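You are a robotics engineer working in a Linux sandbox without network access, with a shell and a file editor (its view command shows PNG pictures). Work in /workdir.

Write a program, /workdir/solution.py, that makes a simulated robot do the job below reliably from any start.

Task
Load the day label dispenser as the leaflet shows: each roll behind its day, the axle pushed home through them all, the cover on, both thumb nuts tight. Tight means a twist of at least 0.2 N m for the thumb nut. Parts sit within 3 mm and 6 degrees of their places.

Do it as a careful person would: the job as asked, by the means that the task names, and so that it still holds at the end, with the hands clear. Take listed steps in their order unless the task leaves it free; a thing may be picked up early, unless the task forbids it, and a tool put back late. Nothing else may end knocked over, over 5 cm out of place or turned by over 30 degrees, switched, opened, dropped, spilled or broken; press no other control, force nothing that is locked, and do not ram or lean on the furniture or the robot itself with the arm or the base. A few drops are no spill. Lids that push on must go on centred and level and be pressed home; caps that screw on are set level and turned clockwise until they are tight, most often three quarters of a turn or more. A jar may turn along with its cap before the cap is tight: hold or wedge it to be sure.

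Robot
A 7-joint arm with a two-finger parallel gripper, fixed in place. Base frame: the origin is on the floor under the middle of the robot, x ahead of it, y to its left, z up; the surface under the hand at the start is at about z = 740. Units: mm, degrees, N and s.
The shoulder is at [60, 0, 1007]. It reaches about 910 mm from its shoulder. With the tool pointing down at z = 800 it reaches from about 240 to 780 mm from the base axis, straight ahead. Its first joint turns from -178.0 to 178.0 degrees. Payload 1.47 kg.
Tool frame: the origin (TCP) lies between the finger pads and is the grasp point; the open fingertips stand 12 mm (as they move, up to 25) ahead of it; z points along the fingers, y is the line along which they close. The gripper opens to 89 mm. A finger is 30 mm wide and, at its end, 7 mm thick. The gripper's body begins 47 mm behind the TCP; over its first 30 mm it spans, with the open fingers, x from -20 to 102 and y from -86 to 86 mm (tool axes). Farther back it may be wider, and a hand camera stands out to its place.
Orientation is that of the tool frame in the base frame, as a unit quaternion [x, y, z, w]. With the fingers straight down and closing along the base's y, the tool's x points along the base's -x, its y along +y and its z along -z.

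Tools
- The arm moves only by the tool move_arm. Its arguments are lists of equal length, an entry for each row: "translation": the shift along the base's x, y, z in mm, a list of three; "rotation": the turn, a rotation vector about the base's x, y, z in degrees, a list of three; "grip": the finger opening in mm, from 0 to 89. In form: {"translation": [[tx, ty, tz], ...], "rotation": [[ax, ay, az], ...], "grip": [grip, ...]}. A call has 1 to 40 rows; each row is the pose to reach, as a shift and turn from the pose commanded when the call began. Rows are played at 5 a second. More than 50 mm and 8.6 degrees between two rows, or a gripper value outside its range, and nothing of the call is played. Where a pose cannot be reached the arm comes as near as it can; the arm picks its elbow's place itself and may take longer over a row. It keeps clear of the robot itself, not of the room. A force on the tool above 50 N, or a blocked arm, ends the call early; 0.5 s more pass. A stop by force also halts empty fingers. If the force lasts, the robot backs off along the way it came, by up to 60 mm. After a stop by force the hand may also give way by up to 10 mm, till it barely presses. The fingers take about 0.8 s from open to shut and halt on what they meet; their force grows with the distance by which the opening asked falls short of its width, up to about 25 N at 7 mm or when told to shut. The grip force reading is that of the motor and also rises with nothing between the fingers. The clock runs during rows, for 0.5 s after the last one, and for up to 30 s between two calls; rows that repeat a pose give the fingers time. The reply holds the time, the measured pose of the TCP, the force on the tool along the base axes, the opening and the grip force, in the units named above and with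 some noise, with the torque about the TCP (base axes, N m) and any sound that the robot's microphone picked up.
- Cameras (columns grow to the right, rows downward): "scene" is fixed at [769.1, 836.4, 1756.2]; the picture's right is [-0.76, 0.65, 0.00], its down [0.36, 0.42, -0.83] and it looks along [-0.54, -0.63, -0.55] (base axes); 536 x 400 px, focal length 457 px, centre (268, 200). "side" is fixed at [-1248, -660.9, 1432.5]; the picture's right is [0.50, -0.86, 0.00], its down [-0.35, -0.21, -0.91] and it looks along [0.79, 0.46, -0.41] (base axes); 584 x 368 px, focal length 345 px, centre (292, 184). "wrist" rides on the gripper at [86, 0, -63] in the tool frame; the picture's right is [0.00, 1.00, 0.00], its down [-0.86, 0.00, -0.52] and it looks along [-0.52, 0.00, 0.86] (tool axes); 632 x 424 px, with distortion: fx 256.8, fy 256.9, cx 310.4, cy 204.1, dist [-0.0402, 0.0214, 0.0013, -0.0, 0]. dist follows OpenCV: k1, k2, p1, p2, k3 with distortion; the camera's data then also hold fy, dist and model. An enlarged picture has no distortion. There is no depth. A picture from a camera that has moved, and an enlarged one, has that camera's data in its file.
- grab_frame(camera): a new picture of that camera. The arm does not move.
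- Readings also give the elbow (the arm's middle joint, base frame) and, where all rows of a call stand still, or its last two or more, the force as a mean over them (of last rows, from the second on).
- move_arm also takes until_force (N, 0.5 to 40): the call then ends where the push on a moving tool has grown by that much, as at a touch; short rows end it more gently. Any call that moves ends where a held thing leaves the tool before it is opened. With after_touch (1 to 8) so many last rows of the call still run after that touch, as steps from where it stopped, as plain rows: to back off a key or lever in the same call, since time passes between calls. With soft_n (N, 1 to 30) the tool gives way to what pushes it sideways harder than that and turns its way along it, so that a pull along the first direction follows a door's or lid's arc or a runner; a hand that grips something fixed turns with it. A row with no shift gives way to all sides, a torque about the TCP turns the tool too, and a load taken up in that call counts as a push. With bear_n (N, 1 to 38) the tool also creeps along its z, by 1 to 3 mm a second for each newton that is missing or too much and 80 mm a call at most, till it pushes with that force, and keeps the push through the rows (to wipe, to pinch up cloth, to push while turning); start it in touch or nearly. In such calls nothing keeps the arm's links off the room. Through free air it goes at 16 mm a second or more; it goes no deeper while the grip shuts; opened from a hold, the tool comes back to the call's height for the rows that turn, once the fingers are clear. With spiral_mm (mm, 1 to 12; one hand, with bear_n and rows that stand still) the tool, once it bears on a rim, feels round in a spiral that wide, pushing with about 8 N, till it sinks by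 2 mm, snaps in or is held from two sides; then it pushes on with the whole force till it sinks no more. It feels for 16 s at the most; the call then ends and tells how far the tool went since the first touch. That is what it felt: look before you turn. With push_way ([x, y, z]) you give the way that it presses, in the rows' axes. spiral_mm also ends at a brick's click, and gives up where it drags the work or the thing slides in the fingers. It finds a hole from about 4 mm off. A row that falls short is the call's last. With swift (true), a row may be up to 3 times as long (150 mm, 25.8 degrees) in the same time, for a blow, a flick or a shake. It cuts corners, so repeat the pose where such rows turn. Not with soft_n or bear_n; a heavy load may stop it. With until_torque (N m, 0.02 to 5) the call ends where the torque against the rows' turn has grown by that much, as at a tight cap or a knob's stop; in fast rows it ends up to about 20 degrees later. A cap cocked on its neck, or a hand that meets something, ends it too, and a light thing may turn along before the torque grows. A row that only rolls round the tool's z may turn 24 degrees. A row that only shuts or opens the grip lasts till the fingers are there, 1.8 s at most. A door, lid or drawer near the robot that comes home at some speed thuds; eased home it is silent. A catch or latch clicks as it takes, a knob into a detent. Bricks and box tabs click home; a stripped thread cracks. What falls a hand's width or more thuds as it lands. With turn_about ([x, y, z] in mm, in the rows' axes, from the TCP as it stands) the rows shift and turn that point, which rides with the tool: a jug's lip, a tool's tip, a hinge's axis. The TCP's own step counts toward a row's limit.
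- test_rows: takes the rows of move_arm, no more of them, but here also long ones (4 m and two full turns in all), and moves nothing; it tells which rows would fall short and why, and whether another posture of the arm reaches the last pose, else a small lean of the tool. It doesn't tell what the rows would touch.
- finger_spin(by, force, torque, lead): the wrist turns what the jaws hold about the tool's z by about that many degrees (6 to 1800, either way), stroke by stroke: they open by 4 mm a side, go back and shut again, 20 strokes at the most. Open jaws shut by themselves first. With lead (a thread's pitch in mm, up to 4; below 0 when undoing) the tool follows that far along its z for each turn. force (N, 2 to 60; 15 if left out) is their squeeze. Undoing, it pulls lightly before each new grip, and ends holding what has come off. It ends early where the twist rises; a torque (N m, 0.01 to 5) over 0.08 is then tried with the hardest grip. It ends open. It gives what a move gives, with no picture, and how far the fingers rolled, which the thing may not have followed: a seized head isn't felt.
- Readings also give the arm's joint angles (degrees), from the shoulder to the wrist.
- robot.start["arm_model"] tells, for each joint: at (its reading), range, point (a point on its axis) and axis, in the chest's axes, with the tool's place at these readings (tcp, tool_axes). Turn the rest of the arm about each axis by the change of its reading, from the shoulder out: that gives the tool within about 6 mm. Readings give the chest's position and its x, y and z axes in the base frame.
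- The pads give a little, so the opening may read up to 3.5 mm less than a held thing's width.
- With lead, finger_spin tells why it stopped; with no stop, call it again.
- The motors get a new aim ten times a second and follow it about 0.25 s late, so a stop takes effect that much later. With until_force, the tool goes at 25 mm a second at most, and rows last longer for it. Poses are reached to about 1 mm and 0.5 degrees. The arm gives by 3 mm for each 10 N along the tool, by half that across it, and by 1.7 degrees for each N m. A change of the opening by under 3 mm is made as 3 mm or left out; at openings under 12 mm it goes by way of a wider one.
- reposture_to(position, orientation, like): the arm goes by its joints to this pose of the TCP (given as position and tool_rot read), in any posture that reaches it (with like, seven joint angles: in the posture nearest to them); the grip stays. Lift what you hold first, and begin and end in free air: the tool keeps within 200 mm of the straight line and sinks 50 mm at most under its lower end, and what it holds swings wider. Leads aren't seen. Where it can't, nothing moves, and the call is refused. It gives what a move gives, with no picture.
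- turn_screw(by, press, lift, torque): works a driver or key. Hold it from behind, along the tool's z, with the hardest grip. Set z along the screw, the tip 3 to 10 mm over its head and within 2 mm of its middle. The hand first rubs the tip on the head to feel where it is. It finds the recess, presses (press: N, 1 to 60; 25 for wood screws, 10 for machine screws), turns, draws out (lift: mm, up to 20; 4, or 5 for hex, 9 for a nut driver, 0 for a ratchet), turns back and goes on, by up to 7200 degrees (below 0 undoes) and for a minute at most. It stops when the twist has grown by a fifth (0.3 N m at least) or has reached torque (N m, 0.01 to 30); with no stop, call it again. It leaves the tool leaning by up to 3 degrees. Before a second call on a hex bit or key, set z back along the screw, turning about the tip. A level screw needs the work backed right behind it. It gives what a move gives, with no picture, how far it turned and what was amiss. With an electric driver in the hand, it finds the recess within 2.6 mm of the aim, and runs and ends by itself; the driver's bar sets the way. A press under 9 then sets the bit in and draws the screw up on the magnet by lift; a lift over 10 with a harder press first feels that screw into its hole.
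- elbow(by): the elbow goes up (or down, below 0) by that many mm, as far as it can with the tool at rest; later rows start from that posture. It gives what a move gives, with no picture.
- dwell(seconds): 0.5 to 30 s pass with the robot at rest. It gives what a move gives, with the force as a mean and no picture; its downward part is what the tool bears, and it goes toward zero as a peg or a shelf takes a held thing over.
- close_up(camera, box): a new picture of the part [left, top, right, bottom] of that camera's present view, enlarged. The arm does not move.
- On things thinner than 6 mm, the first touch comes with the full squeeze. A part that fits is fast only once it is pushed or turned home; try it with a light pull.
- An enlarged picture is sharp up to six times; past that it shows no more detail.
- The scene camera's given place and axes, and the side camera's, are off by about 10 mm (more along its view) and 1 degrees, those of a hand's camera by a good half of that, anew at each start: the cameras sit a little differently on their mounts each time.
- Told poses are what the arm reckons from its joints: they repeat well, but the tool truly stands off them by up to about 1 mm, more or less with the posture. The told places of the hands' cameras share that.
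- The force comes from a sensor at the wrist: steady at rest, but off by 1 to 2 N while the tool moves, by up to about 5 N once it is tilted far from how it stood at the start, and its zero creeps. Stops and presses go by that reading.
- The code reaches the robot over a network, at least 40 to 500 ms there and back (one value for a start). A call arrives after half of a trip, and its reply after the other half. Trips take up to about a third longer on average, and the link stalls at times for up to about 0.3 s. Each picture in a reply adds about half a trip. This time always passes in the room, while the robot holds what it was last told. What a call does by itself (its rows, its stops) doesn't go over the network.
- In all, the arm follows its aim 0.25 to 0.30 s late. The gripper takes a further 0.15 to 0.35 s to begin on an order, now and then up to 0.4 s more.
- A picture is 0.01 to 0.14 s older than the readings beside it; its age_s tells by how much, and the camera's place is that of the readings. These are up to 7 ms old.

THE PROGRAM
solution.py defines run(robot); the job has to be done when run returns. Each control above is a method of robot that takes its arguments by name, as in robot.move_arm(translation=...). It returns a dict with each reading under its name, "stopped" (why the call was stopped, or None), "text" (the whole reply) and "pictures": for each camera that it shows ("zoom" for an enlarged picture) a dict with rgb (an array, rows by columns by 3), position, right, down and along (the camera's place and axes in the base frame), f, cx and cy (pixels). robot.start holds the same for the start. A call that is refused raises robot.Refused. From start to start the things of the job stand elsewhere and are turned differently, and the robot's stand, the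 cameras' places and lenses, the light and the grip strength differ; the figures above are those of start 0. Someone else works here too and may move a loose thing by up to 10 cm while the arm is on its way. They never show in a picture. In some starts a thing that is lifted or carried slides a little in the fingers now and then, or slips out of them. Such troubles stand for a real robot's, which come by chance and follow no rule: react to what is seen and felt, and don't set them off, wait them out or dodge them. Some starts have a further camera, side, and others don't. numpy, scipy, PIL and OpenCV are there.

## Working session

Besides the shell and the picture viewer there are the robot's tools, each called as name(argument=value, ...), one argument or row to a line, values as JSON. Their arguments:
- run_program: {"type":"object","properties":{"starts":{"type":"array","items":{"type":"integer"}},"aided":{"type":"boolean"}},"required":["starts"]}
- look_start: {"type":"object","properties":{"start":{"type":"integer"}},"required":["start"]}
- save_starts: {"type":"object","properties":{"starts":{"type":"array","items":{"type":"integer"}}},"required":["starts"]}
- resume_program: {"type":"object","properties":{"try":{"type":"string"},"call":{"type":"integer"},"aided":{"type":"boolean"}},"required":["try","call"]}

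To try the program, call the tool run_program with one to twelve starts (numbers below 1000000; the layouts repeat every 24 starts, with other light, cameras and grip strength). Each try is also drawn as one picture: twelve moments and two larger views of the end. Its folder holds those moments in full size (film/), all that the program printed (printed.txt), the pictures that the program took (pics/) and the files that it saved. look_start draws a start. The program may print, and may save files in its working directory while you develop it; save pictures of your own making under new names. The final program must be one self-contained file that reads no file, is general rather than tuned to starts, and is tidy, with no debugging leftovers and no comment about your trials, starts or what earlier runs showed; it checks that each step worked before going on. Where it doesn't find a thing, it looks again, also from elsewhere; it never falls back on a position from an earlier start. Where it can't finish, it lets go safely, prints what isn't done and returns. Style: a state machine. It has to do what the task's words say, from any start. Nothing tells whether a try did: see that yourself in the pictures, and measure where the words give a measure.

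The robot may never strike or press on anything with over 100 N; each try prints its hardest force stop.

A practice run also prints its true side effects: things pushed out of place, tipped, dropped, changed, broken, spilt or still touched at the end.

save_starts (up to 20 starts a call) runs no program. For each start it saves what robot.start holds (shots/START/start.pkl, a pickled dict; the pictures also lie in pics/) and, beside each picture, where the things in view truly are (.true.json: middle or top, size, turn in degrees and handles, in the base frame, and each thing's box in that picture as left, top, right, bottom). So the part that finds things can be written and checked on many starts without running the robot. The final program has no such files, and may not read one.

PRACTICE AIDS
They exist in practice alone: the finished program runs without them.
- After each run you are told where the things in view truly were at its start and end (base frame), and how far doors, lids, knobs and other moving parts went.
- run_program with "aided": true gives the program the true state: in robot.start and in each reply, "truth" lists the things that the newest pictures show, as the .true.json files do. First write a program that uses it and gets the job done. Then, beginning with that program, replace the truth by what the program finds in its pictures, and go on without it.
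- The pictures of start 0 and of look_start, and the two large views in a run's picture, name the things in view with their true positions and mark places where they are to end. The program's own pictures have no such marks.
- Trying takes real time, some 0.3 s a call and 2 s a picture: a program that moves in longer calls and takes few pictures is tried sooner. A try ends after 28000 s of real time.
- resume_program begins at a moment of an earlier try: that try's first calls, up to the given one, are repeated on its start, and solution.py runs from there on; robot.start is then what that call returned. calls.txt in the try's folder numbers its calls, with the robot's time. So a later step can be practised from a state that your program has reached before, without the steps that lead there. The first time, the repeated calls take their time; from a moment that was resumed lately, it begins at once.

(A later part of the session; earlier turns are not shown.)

```bash
cd /workdir && ls && wc -l src/*.py && cat mk.sh && cat src/md.py && cat src/m.py
```

```text
__pycache__
body.py
lg.sh
lib0.py
mk.sh
pics
runs
shots
solution.py
src
src_bak1
src_bak2
start0
tl.sh
tmp
   309 src/a_base.py
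   258 src/b_view.py
    67 src/c_room.py
   303 src/d_parts.py
   130 src/d_spot.py
   137 src/dev.py
   148 src/e_grips.py
   670 src/e_job.py
     9 src/f_run.py
     6 src/h.py
    25 src/m.py
    40 src/md.py
    21 src/x1.py
     7 src/x10.py
    59 src/x2.py
    40 src/x3.py
    19 src/x4.py
    45 src/x5.py
     8 src/x6.py
    34 src/x7.py
    18 src/x8.py
    32 src/x9.py
  2385 total
#!/bin/bash
cd /workdir/src; cat a_base.py b_view.py c_room.py d_*.py e_*.py f_run.py 2>/dev/null > ../solution.py
for f in "$@"; do cat $f.py >> ../solution.py; done
python3 -m py_compile ../solution.py
python3 /workdir/tmp/names.py
# development: every part is dropped once on its way, to practise the recovery
DROP_KINDS = ('roll', 'axle', 'cover', 'nut'); PER_PART = 4
_travel = Hand.travel; dropped = set(); RNG = [None]
def travel(self, legs, grip=None):
    J = JOB[0]
    if J.held is not None and STATE[0].startswith('fit') and J.part.kind in DROP_KINDS and str(J.part) not in dropped:
        dropped.add(str(J.part)); rows = sum(legs, [])
        k = int(RNG[0].integers(1, max(min(len(rows) - 1, 14), 2))); rows = (rows + rows[-1:] * 3)[:k + 3]
        r = self.robot.move_arm(translation=[(p - self.aim_p).tolist() for p, _ in rows], rotation=[turn_between(self.aim_R, R).tolist() for _, R in rows],
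                                grip=[0.0] * (k - 1) + [min(self.width + 5.0, 89.0)] * 4)
        self.resync(r); self.robot.dwell(seconds=3); self.line(grip=0.0, rest=5)
        print('DROP', J.part, 'row', k, 'of', len(sum(legs, [])), J.frame.into(rows[k][0]).round(0), 'w', self.width)
        raise Trouble('dropped')
    return _travel(self, legs, grip)
Hand.travel = travel
def run(robot):
    J, state = make(robot); robot = J.robot
    RNG[0] = np.random.default_rng(int(np.asarray(robot.start['pictures']['wrist']['rgb']).sum()) if 'pictures' in robot.start and robot.start['pictures'] else 1)
    while state != 'done':
        STATE[0] = TAG[0] = state
        robot.verbose = state not in ('locate', 'calibrate', 'survey', 'check', 'inspect')
        if state in ('take', 'push_axle', 'tighten', 'survey'): checkpoint(J, state)
        print('STATE', state, J.part, 't=%.0f' % robot.t)
        try:
            if state == 'tighten': J.let_go(); J.part.done = True; state = 'choose'; continue
            if state == 'inspect': J.inspected = True; state = 'choose'; continue
            last, state = state, getattr(J, state)()
            if last == 'check' and J.part.done: print('PLACED', J.part, J.setbacks.get(J.part, 0))
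        except (Trouble, robot.Refused) as e:
            print('TROUBLE', state, J.part, e)
            peek(J, '' if str(e) == 'dropped' else 'xx')
            state = J.setback(e, 'recover') if state != 'give_up' else 'done'
            if J.setbacks[J.part] >= PER_PART and J.held is None:
                print('SKIPPED', J.part); say('skipped', J.part, robot.n); J.draw_up(); J.part.done = True; state = 'choose'
                if J.part.kind == 'cover' or J.part.pose is None and False: break
                if J.part.pose is None: J.part.pose = flat_frame([0, 900, 0], 0)
        except Exception:
            print(traceback.format_exc()); say(traceback.format_exc()[-300:]); break
    print('END', state, 'calls', robot.n, 't', robot.t, [str(p) for p in J.parts if not p.done])
    peek(J, '')
def run(robot):
    J, state = make(robot); robot = J.robot; troubles = 0
    while state != 'done':
        STATE[0] = TAG[0] = state
        robot.verbose = state not in ('locate', 'calibrate', 'survey', 'check', 'inspect')
        if state in ('take', 'push_axle', 'tighten', 'survey'): checkpoint(J, state)
        print('STATE', state, J.part, 't=%.0f' % robot.t)
        try:
            last, state = state, getattr(J, state)()
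            if last == 'calibrate' and robot.truth:
                T = truth_frame(robot.truth)
                print('frame', T.into(J.frame.origin), wrap(J.frame.heading - T.heading))
        except (Trouble, robot.Refused) as e:
            troubles += 1
            print('TROUBLE', state, J.part, e); say('T%d' % robot.n, state, str(e)[:70])
            peek(J, '')
            if troubles >= MAXT: break
            state = J.setback(e, 'recover') if state != 'give_up' else 'done'
        except Exception:
            print(traceback.format_exc()); say(traceback.format_exc()[-300:]); break
    say('end', state, 'calls', robot.n, 't', robot.t, [str(p) for p in J.parts if not p.done])
    print('END', state, 'calls', robot.n, 't', robot.t, [str(p) for p in J.parts if not p.done])
    peek(J, '')
    final(J)
MAXT = 7
```

```bash
cd /workdir && cat src/f_run.py
```

```text
def run(robot):
    job, state = Job(robot), 'locate'
    while state != 'done':
        try:
            state = getattr(job, state)()
        except (Trouble, robot.Refused) as trouble:
            state = job.setback(trouble, 'recover') if state != 'give_up' else 'done'
```

```bash
cd /workdir && cat src/e_job.py | head -340
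```

```text
SEAT_AXLE = axis_frame([AXLE_HALF - KNOB_LENGTH - WALL_OUT, 0.0, BORE_Z], EX)
AXLE_AT_BORE = -WALL_OUT - AXLE_HALF       # the axle's middle when its tip is at the wall
AXLE_BORNE = -96.0                         # from here on the dispenser bears it without the hand
COVER_Z, NUT_Z, NUT_START_Z, THREAD_PITCH = 81.0, 92.0, 98.0, 1.0
WAIT = {'roll': 84.0, 'axle': 40.0, 'cover': 26.0, 'nut': 18.0}
LIFT, APPROACH = 60.0, 55.0
SNUG, TIGHT = 0.1, 0.2                     # N m: a nut that has reached the cover, and one that is tight

STATIONS = [(-280, 40), (-50, 170), (30, -70), (-300, 230), (170, 170), (-430, -30), (190, -60), (-80, 320)]
STANDS = {
    'roll': [axis_frame([u, v, 30.0], EX) for u in (-210, -250, -290, -330, -370) for v in (35, -51)]
    + [axis_frame([u, v, ROLL_R], EX) for u in (-140, -80, -200, -20) for v in (120, 170, 230)],
    'axle': [axis_frame([u, v, 8.0], level(heading) - AXLE_DIP * EZ) for u in (-60, -140, 0) for v in (170, 220)
             for heading in (0, 180, 30, 150, -30, -150, 60, 120, -60, -120)],
    'cover': [flat_frame([0.0, -101.0, 15.0], 0.0)] + [flat_frame([u, 180.0, 3.0], 0.0) for u in (-60, 0)],
    'nut': [axis_frame([u, v, NUT_HALF], EZ) for u in (-150, -90, -210) for v in (160, 220)],
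}
HALFWAY = {     # poses on the way to a stand, for a part that cannot get there in one grip
    'roll': [axis_frame([u, v, ROLL_HALF], EZ) for u in (-200, -140, -260, -80) for v in (150, 210)],
    'nut': [axis_frame([u, v, NUT_R + 3.0], side * EX) for u in (-200, -130, -270) for v in (150, 210) for side in (1, -1)],
}
LOOSE = {'roll': (8, 8, 1, 1, 1, 8), 'axle': (8, 8, 1, 0.01, 0.1, 3),        # how far a part may be from where it was seen
         'cover': (10, 10, 2, 1, 5, 3), 'nut': (8, 8, 1, 0.5, 0.5, 8)}
LIKELY = {'roll': 0.65, 'axle': 0.3, 'cover': 0.45, 'nut': 0.6}              # the score in an overview that earns a closer look
SURE = {'roll': 0.65, 'axle': 0.5, 'cover': 0.8, 'nut': 0.7}                 # the share of its outline that must be found
SEATED = {'roll': (200.0, 0.0, (5, 5, 1, 0.1, 2, 6)),                        # for a part in its place: the distance and
          'axle': (190.0, 0.35, (10, 2.5, 1, 0.01, 0.1, 0.1)),               # slant of the look, and how far it may be off
          'cover': (260.0, 0.0, (6, 6, 0.5, 1, 1, 2)), 'nut': (190.0, 0.6, (1, 1, 7, 0.1, 0.1, 0.1))}
REDO = {'roll': 'take', 'axle': 'push_axle', 'cover': 'take', 'nut': 'tighten'}
MOST_SETBACKS = 8


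def ring(radius, count=6):
    return [radius * level(360.0 * k / count) for k in range(count)]


def in_bore(pose):
    """Whether the axle at this pose has its tip inside the dispenser."""
    u, v, z = pose.out(AXLE_HALF * EX)
    return pose.axes[0, 0] > 0.97 and -WALL_OUT - 8.0 < u < WALL_OUT + 15.0 and np.hypot(v, z - BORE_Z) < 20.0


class Job:
    """The state machine: each state is a method that returns the next state's name."""

    def __init__(self, robot):
        self.robot = robot
        self.hand = Hand(robot)
        self.eye = Eye(robot, self.hand)
        self.frame = None
        self.axle = Part('axle', 'axle', SEAT_AXLE)
        self.cover = Part('cover', 'cover', flat_frame(COVER_Z * EZ, 0.0))
        self.parts = ([Part('roll', day, axis_frame([u, 0.0, BORE_Z], EX)) for day, u in zip(DAYS, BAY_U)]
                      + [self.axle, self.cover]
                      + [Part('nut', end, axis_frame([u, 0.0, NUT_Z], EZ)) for end, u in (('MON', STUD_U), ('SUN', -STUD_U))])
        self.part = None        # the part that is being fitted
        self.held = None        # its pose in the tool frame while the hand holds it
        self.source = None      # the pose in which the hand took it
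        self.target = None      # the pose in which the hand is to leave it
        self.stand = None       # where it is to be set aside, if it cannot go straight to its place
        self.traces = []        # what the last survey showed that might be the part
        self.inspected = False
        self.setbacks = {}

    # Moving, in the dispenser's frame.

    @property
    def tool(self):
        return self.frame.holding(self.hand.frame)

    @property
    def aim(self):
        return self.frame.holding(Frame(self.hand.aim_p, self.hand.aim_R))

    def reaches(self, tool, margin=0.0):
        pose = self.frame.carry(tool)
        return in_reach(pose.origin, pose.axes, margin)

    def others(self, but):
        """Distance functions for all parts whose places are known."""
        return [part.distance for part in self.parts if part.pose is not None and part is not but]

    def obstacles(self, but=None):
        """The fixtures, the parts and the leaflet, which stands behind the cover and the part at hand."""
        foot = EASEL_FOOT
        for part, room in ((self.cover, 26.0), (self.part, 4.0)):
            if part is not None and part.pose is not None:
                foot = min(foot, (part.pose.out(part.points) @ (EY + EASEL_SLOPE * EZ)).min() - room)
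        return FIXTURES + [easel(foot)] + self.others(but)

    def to(self, tool, **options):
        """Goes straight to a tool pose; tells whether it got there."""
        pose = self.frame.carry(tool)
        arrived = self.hand.line(pose.origin, pose.axes, **options)
        self.check_hold()
        return arrived

    def move(self, tool, **options):
        """Goes straight to a tool pose where nothing should be in the way."""
        if not self.to(tool, **options):
            raise Trouble('the hand was stopped: %s' % (self.hand.reply['stopped'] or 'out of reach'))

    def touch(self, tool, force, step):
        """Goes toward a tool pose until something firm is in the way; gives the distance left."""
        for _ in range(4):
            start = self.aim.origin
            if self.to(tool, step=step, until_force=force):
                return 0.0
            if np.linalg.norm(self.aim.origin - start) < 2.0:
                break
            step = min(step, 1.0)
        return float(np.linalg.norm(tool.origin - self.aim.origin))

    def go(self, tool, grip=None, lowest=140.0):
        """Travels to a tool pose, just high enough for the hand and what it holds to pass over everything."""
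        pose = self.frame.carry(tool)
        points = hand_points(max(self.hand.width, grip or 0.0))[::4]
        if self.held is not None:
            points = np.vstack([points, self.held.out(self.part.skin)])
        obstacles = self.obstacles(self.part if self.held is not None else None)
        for height in lowest + np.arange(0.0, 150.0, 25.0):
            legs = self.hand.route(pose.origin, pose.axes, self.frame.origin[2] + height)
            swept = np.vstack([Frame(p, R).out(points) for p, R in legs[0][-1:] + legs[1]])
            if clearance(self.frame.into(swept), obstacles) > 16.0:
                break
        self.hand.travel(legs, grip)
        self.check_hold()

    def check_hold(self):
        if self.held is not None and not self.hand.squeezing:
            raise Trouble('the %s has left the fingers' % self.part)

    def vantage(self, target, distance, sight=-EZ, heading=None, off_axis=12.0):
        """A safe tool pose that shows the target, as nearly along `sight` as can be."""
        outward = azimuth(self.frame.out(target)) - self.frame.heading
        sight = unit(np.asarray(sight, float))
        wanted, weight = (self.tool.heading, 0.08) if heading is None else (heading, 0.5)
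        options = []
        for roll in range(-135, 136, 15):
            for lean in range(-10, 61, 10):
                for side in (-20, -10, 0, 10, 20):
                    R = attitude(outward + roll, lean, side)
                    tool = Frame(viewpoint(target, distance, R, off_axis), R)
                    if self.reaches(tool, 3.0):
                        off = np.degrees(np.arccos(np.clip(unit(target - tool.out(LENS)) @ sight, -1, 1)))
                        options.append((off + weight * abs(wrap(outward + roll - wanted)) + 0.2 * abs(side), tool))
        for _, tool in sorted(options, key=lambda option: option[0]):
            if tool.origin[2] > 105.0 and clearance(tool.out(hand_points(OPEN)), self.obstacles()) > 25.0:
                return tool
        raise Trouble('no place from which to look')

    # Looking at parts.

    def view_of(self, part, pose, margin):
        """A picture enlarged to where the part should be; of the axle, to its knob's end."""
        if part.kind == 'axle' and self.held is None:
            return self.eye.look(pose.out(corners((-AXLE_HALF - margin, -50.0), (-20.0 - margin, 20.0 + margin), (0.0,))))
        return self.eye.look(part.around(pose, margin))

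    def measure(self, part, guess, view, spread, axes=np.eye(3), pivot=None, sides=3):
        """Fits the part to the view: (pose, share of its outline found)."""
        if pivot is None and part.kind == 'axle':
            pivot = guess.out(part.solids[0].middle)
        return fit_outline(part, guess, [view], spread, FIXTURES + self.others(part), axes, pivot, sides)

    def confirm(self, part, guess):
        """Enlarges a likely place in an overview: the part's pose if it is there."""
        if clearance(guess.out([part.solids[0].middle]), FIXTURES[:4] + self.others(part)) < 0.0:
            return None
        pose, share = self.measure(part, guess, self.view_of(part, guess, 15.0), LOOSE[part.kind])
        nested = any(part.lies_at(pose, nest, 12.0, 15.0) for nest in self.nests(part))
        return pose if share > SURE[part.kind] + 0.05 and (nested or clearance(pose.out(part.skin), FIXTURES[:4]) > -6.0) else None

    def examine(self, part, place):
        """Views a place from three sides: the pose of a roll or nut that lies there, in whatever way."""
        views = []
        for side in ring(0.55, 3):
            self.go(self.vantage(place, 230.0, side - EZ), OPEN)
            views.append(self.eye.look(place + corners(*[(-40.0, 40.0)] * 3)))
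        pose, share = fit_anyhow(part, place, views, FIXTURES + self.others(part))
        return pose if share > 0.6 and clearance(pose.origin[None], FIXTURES[-1:] + self.others(part)) > 0.0 else None

    def nests(self, part):
        """The poses in which the part may rest in the dispenser, its own place first."""
        if part.kind == 'axle':
            return [part.seat.moved(-back * EX) for back in range(0, 106, 15)]
        return [part.seat] + [other.seat for other in self.parts if other.kind == part.kind and other is not part and not other.done]

    def seated(self, part):
        """Looks at the part's place, from other sides if need be; tells whether it sits right."""
        distance, slant, spread = SEATED[part.kind]
        part.lost_at, part.pose = part.seat.origin, None
        for across in (0.0, 0.45, -0.45):
            self.go(self.vantage(part.seat.out(part.solids[0].middle), distance, (slant, across, -1.0)))
            pose, share = self.measure(part, part.seat, self.view_of(part, part.seat, 12.0), spread)
            if share > SURE[part.kind] - 0.1:
                part.pose = pose
                if part.lies_at(pose, part.seat):
                    return True
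        if part.pose is None:
            raise Trouble('the %s is not seen in its place' % part)
        return False

    def look_before_taking(self, part):
        """Measures the part from close above; a roll or nut keeps its known height if the picture allows that."""
        view = self.view_of(part, part.pose, 12.0)
        spread = np.array(LOOSE[part.kind], float)
        pose, share = self.measure(part, part.pose, view, spread + 8.0 * np.eye(6)[2])
        if share < SURE[part.kind]:
            raise Trouble('the %s is no longer where it was' % part)
        drop = pose.origin[2] - part.pose.origin[2]
        if part.kind in ('roll', 'nut') and abs(drop) < 6.0:
            ray = pose.origin - view.camera.origin
            pose, _ = self.measure(part, pose.moved(-drop * ray / ray[2]), view, (2, 2, 0.1, 0.5, 0.5, 3))
        part.pose = pose

    def look_in_hand(self):
        """Measures how the part lies between the fingers now: as it was taken, sunk, or slid and tipped."""
        part, tool = self.part, self.tool
        taken, pivot = tool.carry(self.held), tool.out(EZ * (tip_ahead(self.hand.width) - 6.0))
        plumb = tool.spun(np.degrees(np.arctan2(*-tool.axes[2, ::2])) * EY).axes
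        view = self.view_of(part, taken.moved(-4.0 * EZ), 15.0)
        best = (0.5, taken)
        for doubt, sunk, spread in ((0.0, 0.0, (3, 1.5, 3, 0.3, 1, 0.3)), (0.1, 9.0, (3, 1.5, 9, 0.3, 1, 0.3)),
                                    (0.16, 0.0, (12, 1.5, 12, 0.3, 4 if part.kind == 'roll' else 20, 0.3))):
            if best[0] < 1.0 - doubt:
                pose, share = self.measure(part, taken.moved(sunk * plumb[:, 2]), view, spread, plumb, pivot, 2)
                best = max(best, (share - doubt, pose), key=lambda fit: fit[0])
        self.held = self.squared(tool.holding(best[1]))

    def tool_for(self, goal):
        """The tool pose that brings the held part to the goal with the least turn from the planned one."""
        rough = Frame(goal.origin, self.target.axes @ self.held.axes)
        exact = Frame(goal.origin, turn(self.part.turn_onto(rough, goal)) @ rough.axes)
        return exact.carry(self.held.inverse())

    # States: getting one's bearings.

    def locate(self):
        """Finds the day strip, first from where the hand stands, then from above."""
        hand = self.hand
        everywhere = np.arange(0.0, 360.0, 5.0)

        def search():
            view = self.eye.look()
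            return find_strip(view, np.append(view.camera.origin[:2], TABLE_NOMINAL), 600.0, everywhere, 4.0)

        score, guess = search()
        first = azimuth(guess.origin if score > 0.12 else hand.p)
        radius = np.linalg.norm((guess.origin - SHOULDER)[:2]) if score > 0.35 else 560.0
        for offset in (0, 35, -35, 70, -70, 105, -105):
            p = SHOULDER + np.clip(radius - 80.0, 420.0, 600.0) * level(first + offset)
            p[2] = TABLE_NOMINAL + 345.0
            hand.travel(hand.route(p, attitude(first + offset, 25.0), p[2]), OPEN)
            hand.raise_elbow()
            score, guess = search()
            if score > 0.45:
                view = self.eye.look(guess.out(corners((-170, 170), (-10, 100), (BASE_TOP,))))
                score, frame = find_strip(view, guess.origin, 170.0, guess.heading + np.arange(-6, 7), 1.5)
                if score > 0.5:
                    self.frame = frame
                    return 'calibrate'
        raise Trouble('the dispenser was not found')

    def calibrate(self):
        """Views the day strip from all round, for the camera's mount and the dispenser's frame."""
        strip = np.array([0.0, LABEL_V, BASE_TOP])
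        outward = wrap(azimuth(self.frame.origin) - self.frame.heading)
        views, guesses = [], []
        for roll, distance, sight, off_axis in ((0, 230, (0, -0.1, -1), 5), (60, 330, (0.5, 0, -1), 18),
                                                (130, 210, (0, -0.6, -1), 0), (90, 220, (-0.4, -0.1, -1), 12),
                                                (0, 320, (0, 0.2, -1), 22), (-60, 210, (0.3, -0.5, -1), 10),
                                                (-130, 300, (0, -0.3, -1), 5), (-90, 220, (0, 0.1, -1), 15)):
            self.go(self.vantage(strip, distance, sight, outward + roll, off_axis), lowest=220.0)
            view = self.eye.look(self.frame.out(corners((-120, 120), (25, 63), (BASE_TOP,))))
            score, guess = find_strip(view, self.frame.out(strip * [1, 1, 0]), 125.0,
                                      self.frame.heading + np.arange(-3, 3.1, 0.5), 1.0)
            if score > 0.2 and np.linalg.norm(guess.origin - self.frame.origin) < 60.0:
                views.append(view)
                guesses.append(guess)
        if len(views) < 5:
            raise Trouble('the day strip was not seen from enough sides')
        mount, frame, share, shift = calibrate(views, guesses)
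        if share < 0.6 or shift > 3.0:
            raise Trouble('the views of the day strip do not agree')
        self.eye.mount, self.eye.within, self.frame = mount, frame, frame
        return 'choose'

    def choose(self):
        """Picks the next part in the leaflet's order, and what to do about it."""
        part = self.part = next((part for part in self.parts if not part.done), None)
        if part in (self.axle, None) and not self.inspected:
            return 'inspect'
        if part is None:
            return 'finish'
        if part.pose is None:
            return 'survey'
        if part.kind == 'axle':
            return 'push_axle' if in_bore(part.pose) else 'take'
        if part.kind == 'nut':
            return 'tighten' if part.lies_at(part.pose, part.seat, 9.0, 15.0) else 'take'
        return 'check' if part.lies_at(part.pose, part.seat) else 'take'

    def survey(self):
        """Looks over the table, station by station, for all parts whose places are not known."""
        wanted, tries = self.part, self.setbacks.get(self.part, 0)
        stations = [np.array([u, v, 0.0]) + min(tries // 2, 1) * 60.0 * level(130.0 * tries) for u, v in STATIONS]
        if wanted.lost_at is not None:
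            stations.insert(0, wanted.lost_at * [1, 1, 0])
        self.traces = []
        for number, station in enumerate(stations):
            missing = [part for part in self.parts if part.pose is None]
            if not missing or (wanted not in missing and number > 3):
                break
            self.go(self.vantage(station, 400.0, off_axis=10.0), OPEN, lowest=200.0)
            self.eye.tint = None
            view = self.eye.look()
            self.eye.tint = view.white
            for part in missing:
                spotted = spot(view, part)
                guesses = [pose for score, pose in spotted if score > LIKELY[part.kind]][:8]
                if part is wanted:
                    self.traces += spotted
                    if part.lost_at is not None and np.hypot(*station[:2]) < 260.0:
                        guesses += self.nests(part)[:None if part.kind == 'axle' else 1]
                part.pose = next(filter(None, (self.confirm(part, guess) for guess in guesses)), None)
        if wanted.kind in ('roll', 'nut') and (wanted.pose is None or wanted.lost_at is not None):
            return 'search'
        if wanted.pose is None:
            raise Trouble('the %s was not found' % wanted)
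        return 'choose'

    def search(self):
        """Looks closely at a roll or nut that has strayed, or at the likeliest traces of it."""
        part = self.part
        if part.pose is not None:
            if not part.lies_at(part.pose, part.seat, 9.0, 15.0):
                part.pose = self.examine(part, part.pose.origin) or part.pose
```

```bash
cd /workdir && cat src/e_job.py | tail -n +341
```

```text
            return 'choose'
        places = []
        for _, guess in sorted(self.traces, key=lambda trace: -trace[0]):
            if len(places) < 5 and all(np.linalg.norm(guess.origin - place) > 35.0 for place in places):
                places.append(guess.origin)
                part.pose = self.examine(part, guess.origin + 10.0 * EZ)
                if part.pose is not None:
                    return 'choose'
        raise Trouble('the %s was not found' % part)

    # States: handling.

    def plan(self, part):
        """How to take the part and where to: (tool at the part, tool at the goal, width, the stand if it needs one)."""
        kind, obstacles = part.kind, self.obstacles(part)

        def place(pose, *ways, approach=0.0):
            return Spot(self.frame, kind, pose, obstacles, list(ways), approach)

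        start, up = place(part.pose, LIFT * EZ, approach=APPROACH), WAIT[kind] * EZ
        if kind == 'axle':
            back = (AXLE_AT_BORE - 12.0 - AXLE_BORNE) * EX
            seat = place(axis_frame([AXLE_BORNE, 0.0, BORE_Z], EX), up, back, back + up)
        else:
            seat = place(part.seat, up, up + 10.0 * EZ)
        way = plan_grip(grips(kind), start, seat)
        if way is not None:
            return way + (None,)
        for stand in STANDS[kind] + HALFWAY.get(kind, []):
            if clearance(stand.out(part.skin), self.others(part)) > 15.0 and not part.lies_at(part.pose, stand, 15.0, 20.0):
                aside = place(stand, LIFT * EZ, approach=APPROACH)
                way = plan_grip(spare_grips(kind), start, aside)
                if way is not None and (stand not in STANDS[kind] or plan_grip(grips(kind), aside, seat) is not None):
                    return way + (stand,)
        raise Trouble('the %s cannot be reached where it lies' % part)

    def take(self):
        """Measures the part from close above, grips it and lifts it."""
        part = self.part
        tool, _, width, _ = self.plan(part)
        for _ in range(3):
            hover, opening = tool.backed(APPROACH + 20.0), min(width + 30.0, OPEN)
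            if not self.reaches(hover) or clearance(hover.out(hand_points(opening)), self.obstacles()) < 3.0:
                hover = tool.moved(LIFT * EZ)
            self.go(hover, opening)
            self.look_before_taking(part)
            planned, (tool, self.target, width, self.stand) = tool, self.plan(part)
            if np.linalg.norm(turn_between(planned.axes, tool.axes)) < 25.0 and np.linalg.norm(planned.origin - tool.origin) < 25.0:
                break
        else:
            self.go(tool.moved(LIFT * EZ))
        self.source = tool
        self.close_on(tool, width)
        self.move(self.aim.moved(LIFT * EZ), step=10.0, until_force=15.0)
        return 'fit_' + part.kind if self.stand is None else self.setback('the %s needs a better grip' % part, 'set_aside')

    def close_on(self, tool, width):
        """Comes down on the part along the fingers and closes them on it."""
        self.move(tool.backed(APPROACH), step=15.0, rest=2, grip=width + SLACK[self.part.kind])
        if self.touch(tool, 5.0, 4.0) > 2.0:
            raise Trouble('the fingers met something beside the %s' % self.part)
        self.hand.set_grip(0.0)
        if abs(self.hand.width - width + 0.5) > 3.0:
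            raise Trouble('the fingers did not close on the %s' % self.part)
        self.held = self.squared(self.aim.holding(self.part.pose))

    def squared(self, held):
        """The part's pose in the tool frame once the flat pads have centred and aligned it."""
        along = held.axes[:, 0]
        aligned = unit(along * ([0, 1, 0] if abs(along[1]) > 0.7 else [1, 0, 1]))
        return Frame(held.origin * [1, 0, 1], turn(np.degrees(np.cross(along, aligned))) @ held.axes)

    def let_go(self, rise=LIFT):
        """Opens the fingers just enough and draws them up."""
        self.part.pose, self.held = self.tool.carry(self.held), None
        self.hand.set_grip(self.hand.width + SLACK[self.part.kind])
        self.move(self.aim.moved(rise * EZ), step=10.0, until_force=10.0)

    def lower_onto(self, goal, force, slack, shifts):
        """Brings the held part down on its goal, trying the shifts in turn until it sinks to within `slack`."""
        up = WAIT[self.part.kind] * EZ
        self.go(self.tool_for(goal).moved(up))
        for shift in shifts:
            self.look_in_hand()
            tool = self.tool_for(goal.moved(shift))
            if not (self.reaches(tool, -6.0) and self.reaches(tool.moved(up), -6.0)):
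                raise Trouble('the %s has turned too far in the fingers' % self.part)
            self.move(tool.moved(up), step=5.0, rest=1)
            self.hand.trim()
            if self.touch(tool.moved((slack + 2.0) * EZ), force, 2.5) < 1.0:
                self.to(tool.moved(-3.0 * EZ), step=1.0, until_force=force)
                if self.tool.origin[2] - tool.origin[2] < slack:
                    return
            self.move(tool.moved(up), step=8.0, rest=1)
        raise Trouble('the %s did not go down into its place' % self.part)

    def set_aside(self):
        """Puts the part down where it can be taken again in a better grip."""
        tool = self.tool_for(self.stand)
        self.go(tool.moved(LIFT * EZ))
        self.touch(tool.moved(12.0 * EZ), 3.0, 5.0)
        self.touch(tool.moved(-4.0 * EZ), 3.0, 1.5)
        self.let_go()
        self.part.pose = self.stand.moved(-3.0 * EZ) if self.stand in HALFWAY['nut'] else self.stand
        return 'take'

    def check(self):
        """Makes sure that the part sits in its place."""
        part = self.part
        part.done = self.inspected = False
        if not self.seated(part):
            return self.setback('the %s does not sit right' % part, REDO[part.kind])
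        part.done = True
        return 'choose'

    def fit_roll(self):
        self.lower_onto(self.part.seat, 3.0, 3.0, [k * EX for k in (0.0, 1.5, -1.5)])
        self.let_go()
        return 'check'

    def fit_axle(self):
        """Feels for the bore with the axle's tip and slides the axle in until the fingers near the wall."""
        def at(u, v=0.0, z=0.0):
            return self.tool_for(axis_frame([u, v, BORE_Z + z], EX))

        before = AXLE_AT_BORE - 12.0
        self.go(at(before, z=WAIT['axle']))
        self.move(at(before), step=10.0, rest=1)
        self.hand.trim()
        for v, z in [(0, 0), (0, 3), (0, -3), (0, 6), (0, -6), (3, 0), (-3, 0), (0, 9), (0, -9), (0, 12), (0, -12)]:
            self.move(at(before, v, z), step=3.0)
            if self.touch(at(AXLE_AT_BORE + 14.0, v, z), 3.0, 1.5) < 1.0:
                break
            self.move(at(before, v, z), step=4.0)
        else:
            raise Trouble('the axle did not find the bore')
        grip_at = self.held.inverse().origin * [1, 0, 0]
        self.held = self.held.carry(Frame(grip_at, turn(np.degrees(z / (AXLE_HALF - grip_at[0])) * (self.held.axes.T @ (self.aim.axes.T @ EY))))
                                    .carry(Frame(-grip_at, np.eye(3))))
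        points, depth = hand_points(WIDTH['axle'] + SLACK['axle']), AXLE_BORNE
        while depth < -45.0 and clearance(at(depth + 1.0).out(points), self.obstacles(self.axle)) > 3.0:
            depth += 1.0
        self.move(at(AXLE_AT_BORE + 14.0), step=1.0, until_force=10.0)
        if self.touch(at(depth), 6.0, 5.0) > depth - AXLE_BORNE + 1.0:
            raise Trouble('the axle is blocked inside the dispenser')
        self.let_go()
        return 'push_axle'

    def push_axle(self):
        """Takes the axle by its knob, levels it and pushes it into the far bore."""
        axle = self.axle
        bore = np.array([-STUD_U, 0.0, BORE_Z - 0.7])
        dip = (bore[2] - BORE_Z + CORE_R - ROD_R) / (axle.pose.origin[0] + AXLE_HALF - bore[0])
        guess = axis_frame(bore + (axle.pose.origin[0] - bore[0]) * (EX - dip * EZ), EX - dip * EZ)

        def plan(pose):
            ends = [Spot(self.frame, 'axle', p, self.obstacles(axle), [LIFT * EZ]) for p in (pose, axle.seat)]
            way = plan_grip(knob_grips(), *ends)
            if way is None:
                raise Trouble('the knob of the axle cannot be reached')
            return way

        self.go(plan(guess)[0].backed(70.0), 60.0)
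        axle.pose, share = self.measure(axle, guess, self.view_of(axle, guess, 12.0), (10, 2.5, 1, 0.01, 0.5, 2), pivot=bore)
        if share < 0.6:
            raise Trouble('the knob of the axle is not seen at the bore')
        tool, self.target, width = plan(axle.pose)
        self.close_on(tool, width)
        home, start = axle.seat.origin[0], axle.pose.origin[0]
        for rise in (0.0, 0.7, -0.7, 1.4, -1.4, 2.1, 2.8):
            along = unit(EX + np.radians(rise) * EZ)

            def at(u):
                return self.tool_for(axis_frame(bore - 0.3 * EZ + (u - bore[0]) * along, along))

            self.move(at(min(start, home - 16.0)), step=1.0, rest=1, until_force=15.0)
            self.touch(at(home - 14.0), 6.0, 3.0)
            start = home
            if self.touch(at(home + 4.0), 6.0, 1.0) < 7.0:
                break
        else:
            raise Trouble('the axle did not enter the far bore')
        self.move(self.aim.moved(-1.5 * EX), step=1.0)
        self.let_go()
        return 'check'

    def fit_cover(self):
        self.lower_onto(self.cover.seat, 4.0, 3.0, [np.zeros(3)] + ring(2.2))
        self.let_go()
        return 'check'

    def fit_nut(self):
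        self.lower_onto(self.part.seat.moved((NUT_START_Z - NUT_Z) * EZ), 3.0, 2.5, [np.zeros(3)] + ring(2.0))
        return 'tighten'

    def strokes(self, nut):
        """The lean and the first and last heading for turning a nut clockwise as far as the arm can at a time."""
        outward = azimuth(self.frame.out(nut.seat.origin)) - self.frame.heading
        points, obstacles = hand_points(WIDTH['nut'] + SLACK['nut'])[::2], self.obstacles(nut)
        for lean in range(0, 61, 5):
            def fits(roll):
                tools = [nut_pinch(outward + roll, lean).moved(nut.seat.origin + z * EZ) for z in (0.0, 20.0)]
                return all(self.reaches(tool, 2.0) for tool in tools) and clearance(tools[0].out(points), obstacles) > 1.0

            if fits(0):
                first, last = (next((roll - step for roll in range(step, 25 * step, step) if not fits(roll)), 24 * step)
                               for step in (5, -5))
                if first - last >= 70:
                    return lean, outward + first, outward + last
        raise Trouble('the %s cannot be turned from here' % nut)

    def tighten(self):
        """Runs the nut down its stud, stroke by stroke, and on until it holds the twist and the pads slip on it."""
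        nut, hand, width = self.part, self.hand, WIDTH['nut']
        lean, first, last = self.strokes(nut)
        if self.held is not None:
            self.let_go(20.0)
        turned = 0.0

        def at(heading):
            z = max(NUT_START_Z - THREAD_PITCH * turned / 360.0, NUT_Z) - NUT_Z
            return nut_pinch(heading, lean).moved(nut.seat.origin + z * EZ)

        def sweep(start, end, pace, rest=0, **options):
            headings = list(np.linspace(start, end, int(np.ceil(abs(end - start) / pace)) + 1)[1:]) + [end] * rest
            poses = [self.frame.carry(at(heading)) for heading in headings]
            return hand.play([(pose.origin, pose.axes) for pose in poses], **options)

        def twist():
            return (hand.moment + np.cross(hand.p - self.frame.out(nut.seat.origin), hand.force) / 1000.0)[2]

        self.go(at(first).moved(20.0 * EZ), width + SLACK['nut'], lowest=0.0)
        if self.touch(at(first), 5.0, 3.0) > 2.0:
            raise Trouble('the fingers met something beside the %s' % nut)
        snug, twists = False, []
        while turned < 3600.0 and (len(twists) < 12 or sum(max(t - TIGHT, 0.0) for t in twists) < 0.5):
            zero = twist()
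            hand.set_grip(0.0)
            if abs(hand.width - width + 0.5) > 3.0:
                raise Trouble('the %s is not on its stud' % nut)
            if snug:
                heading, felt = first, []
                while heading - 10.0 >= max(last, first - 140.0):
                    if not sweep(heading, heading - 10.0, 3.5):
                        raise Trouble('the hand was stopped at the %s' % nut)
                    heading -= 10.0
                    felt.append(twist() - zero)
                print('twists', np.round(felt, 2))
                snug = max(felt) > SNUG
                twists = twists + felt if snug else []
            else:
                snug = not sweep(first, last, 8.0, until_torque=0.15)
                heading = last + (self.tool.heading - last + 30.0) % 360.0 - 30.0 if snug else last
            turned += first - heading
            hand.set_grip(width + SLACK['nut'])
            sweep(heading, first, 8.0, rest=2)
        if sum(t > TIGHT for t in twists) < 3:
            raise Trouble('the %s does not come tight' % nut)
        self.move(self.aim.moved(LIFT * EZ), step=10.0, until_force=10.0)
        return 'check'

    def inspect(self):
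        """Looks once more at the rolls before the axle goes in, and at the axle and the nuts in the end."""
        for part in self.parts:
            if part.done and (part.kind in ('axle', 'nut') or not self.axle.done and part.kind == 'roll'):
                self.part = part
                state = self.check()
                if not part.done:
                    return state
        self.inspected = True
        return 'choose'

    # States: setbacks and the end.

    def setback(self, reason, then):
        """Counts a setback against the part at hand; gives the state to go on with."""
        print('Setback: %s.' % reason)
        self.setbacks[self.part] = self.setbacks.get(self.part, 0) + 1
        self.inspected = False
        return then if self.setbacks[self.part] <= MOST_SETBACKS else 'give_up'

    def draw_up(self):
        """Opens the fingers if they press on something that is not held, and lifts the hand out of the work."""
        if self.held is None and self.hand.squeezing:
            self.hand.set_grip(self.hand.width + 10.0)
        if self.hand.p[2] < TABLE_NOMINAL + 160.0:
            self.hand.shift(LIFT * EZ, step=8.0, until_force=10.0)

    def recover(self):
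        """Frees the hand; a part that is still held goes back to where it was taken, else all loose parts are sought anew."""
        part = self.part
        self.hand.feel()
        if self.held is not None:
            pose = self.tool.carry(self.held)
            if not self.hand.squeezing:
                part.pose, self.held = pose, None
            elif part.kind == 'axle' and in_bore(pose):
                if pose.origin[0] > AXLE_BORNE - 1.0:
                    self.let_go()
                    return 'choose'
                self.move(self.aim.moved((AXLE_AT_BORE - 20.0 - pose.origin[0]) * EX), step=4.0, until_force=15.0)
        self.draw_up()
        self.hand.raise_elbow()
        if self.held is not None:
            self.target, self.stand = self.source, part.pose
            return 'set_aside'
        if part is None:
            return 'locate'
        for loose in self.parts:
            if not loose.done:
                loose.lose()
        return 'choose'

    def give_up(self):
        """Puts down what the hand still holds and leaves the rest as it is."""
        try:
            if self.recover() == 'set_aside':
                self.set_aside()
        except (Trouble, self.robot.Refused):
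            if self.held is not None:
                self.hand.shift(-300.0 * EZ, step=5.0, until_force=3.0)
                self.held = None
            self.draw_up()
        print('Not done: %s.' % ', '.join(str(part) for part in self.parts if not part.done))
        return 'done'

    def finish(self):
        self.go(self.vantage(np.zeros(3), 400.0), OPEN, lowest=200.0)
        print('The dispenser is loaded.')
        return 'done'
```

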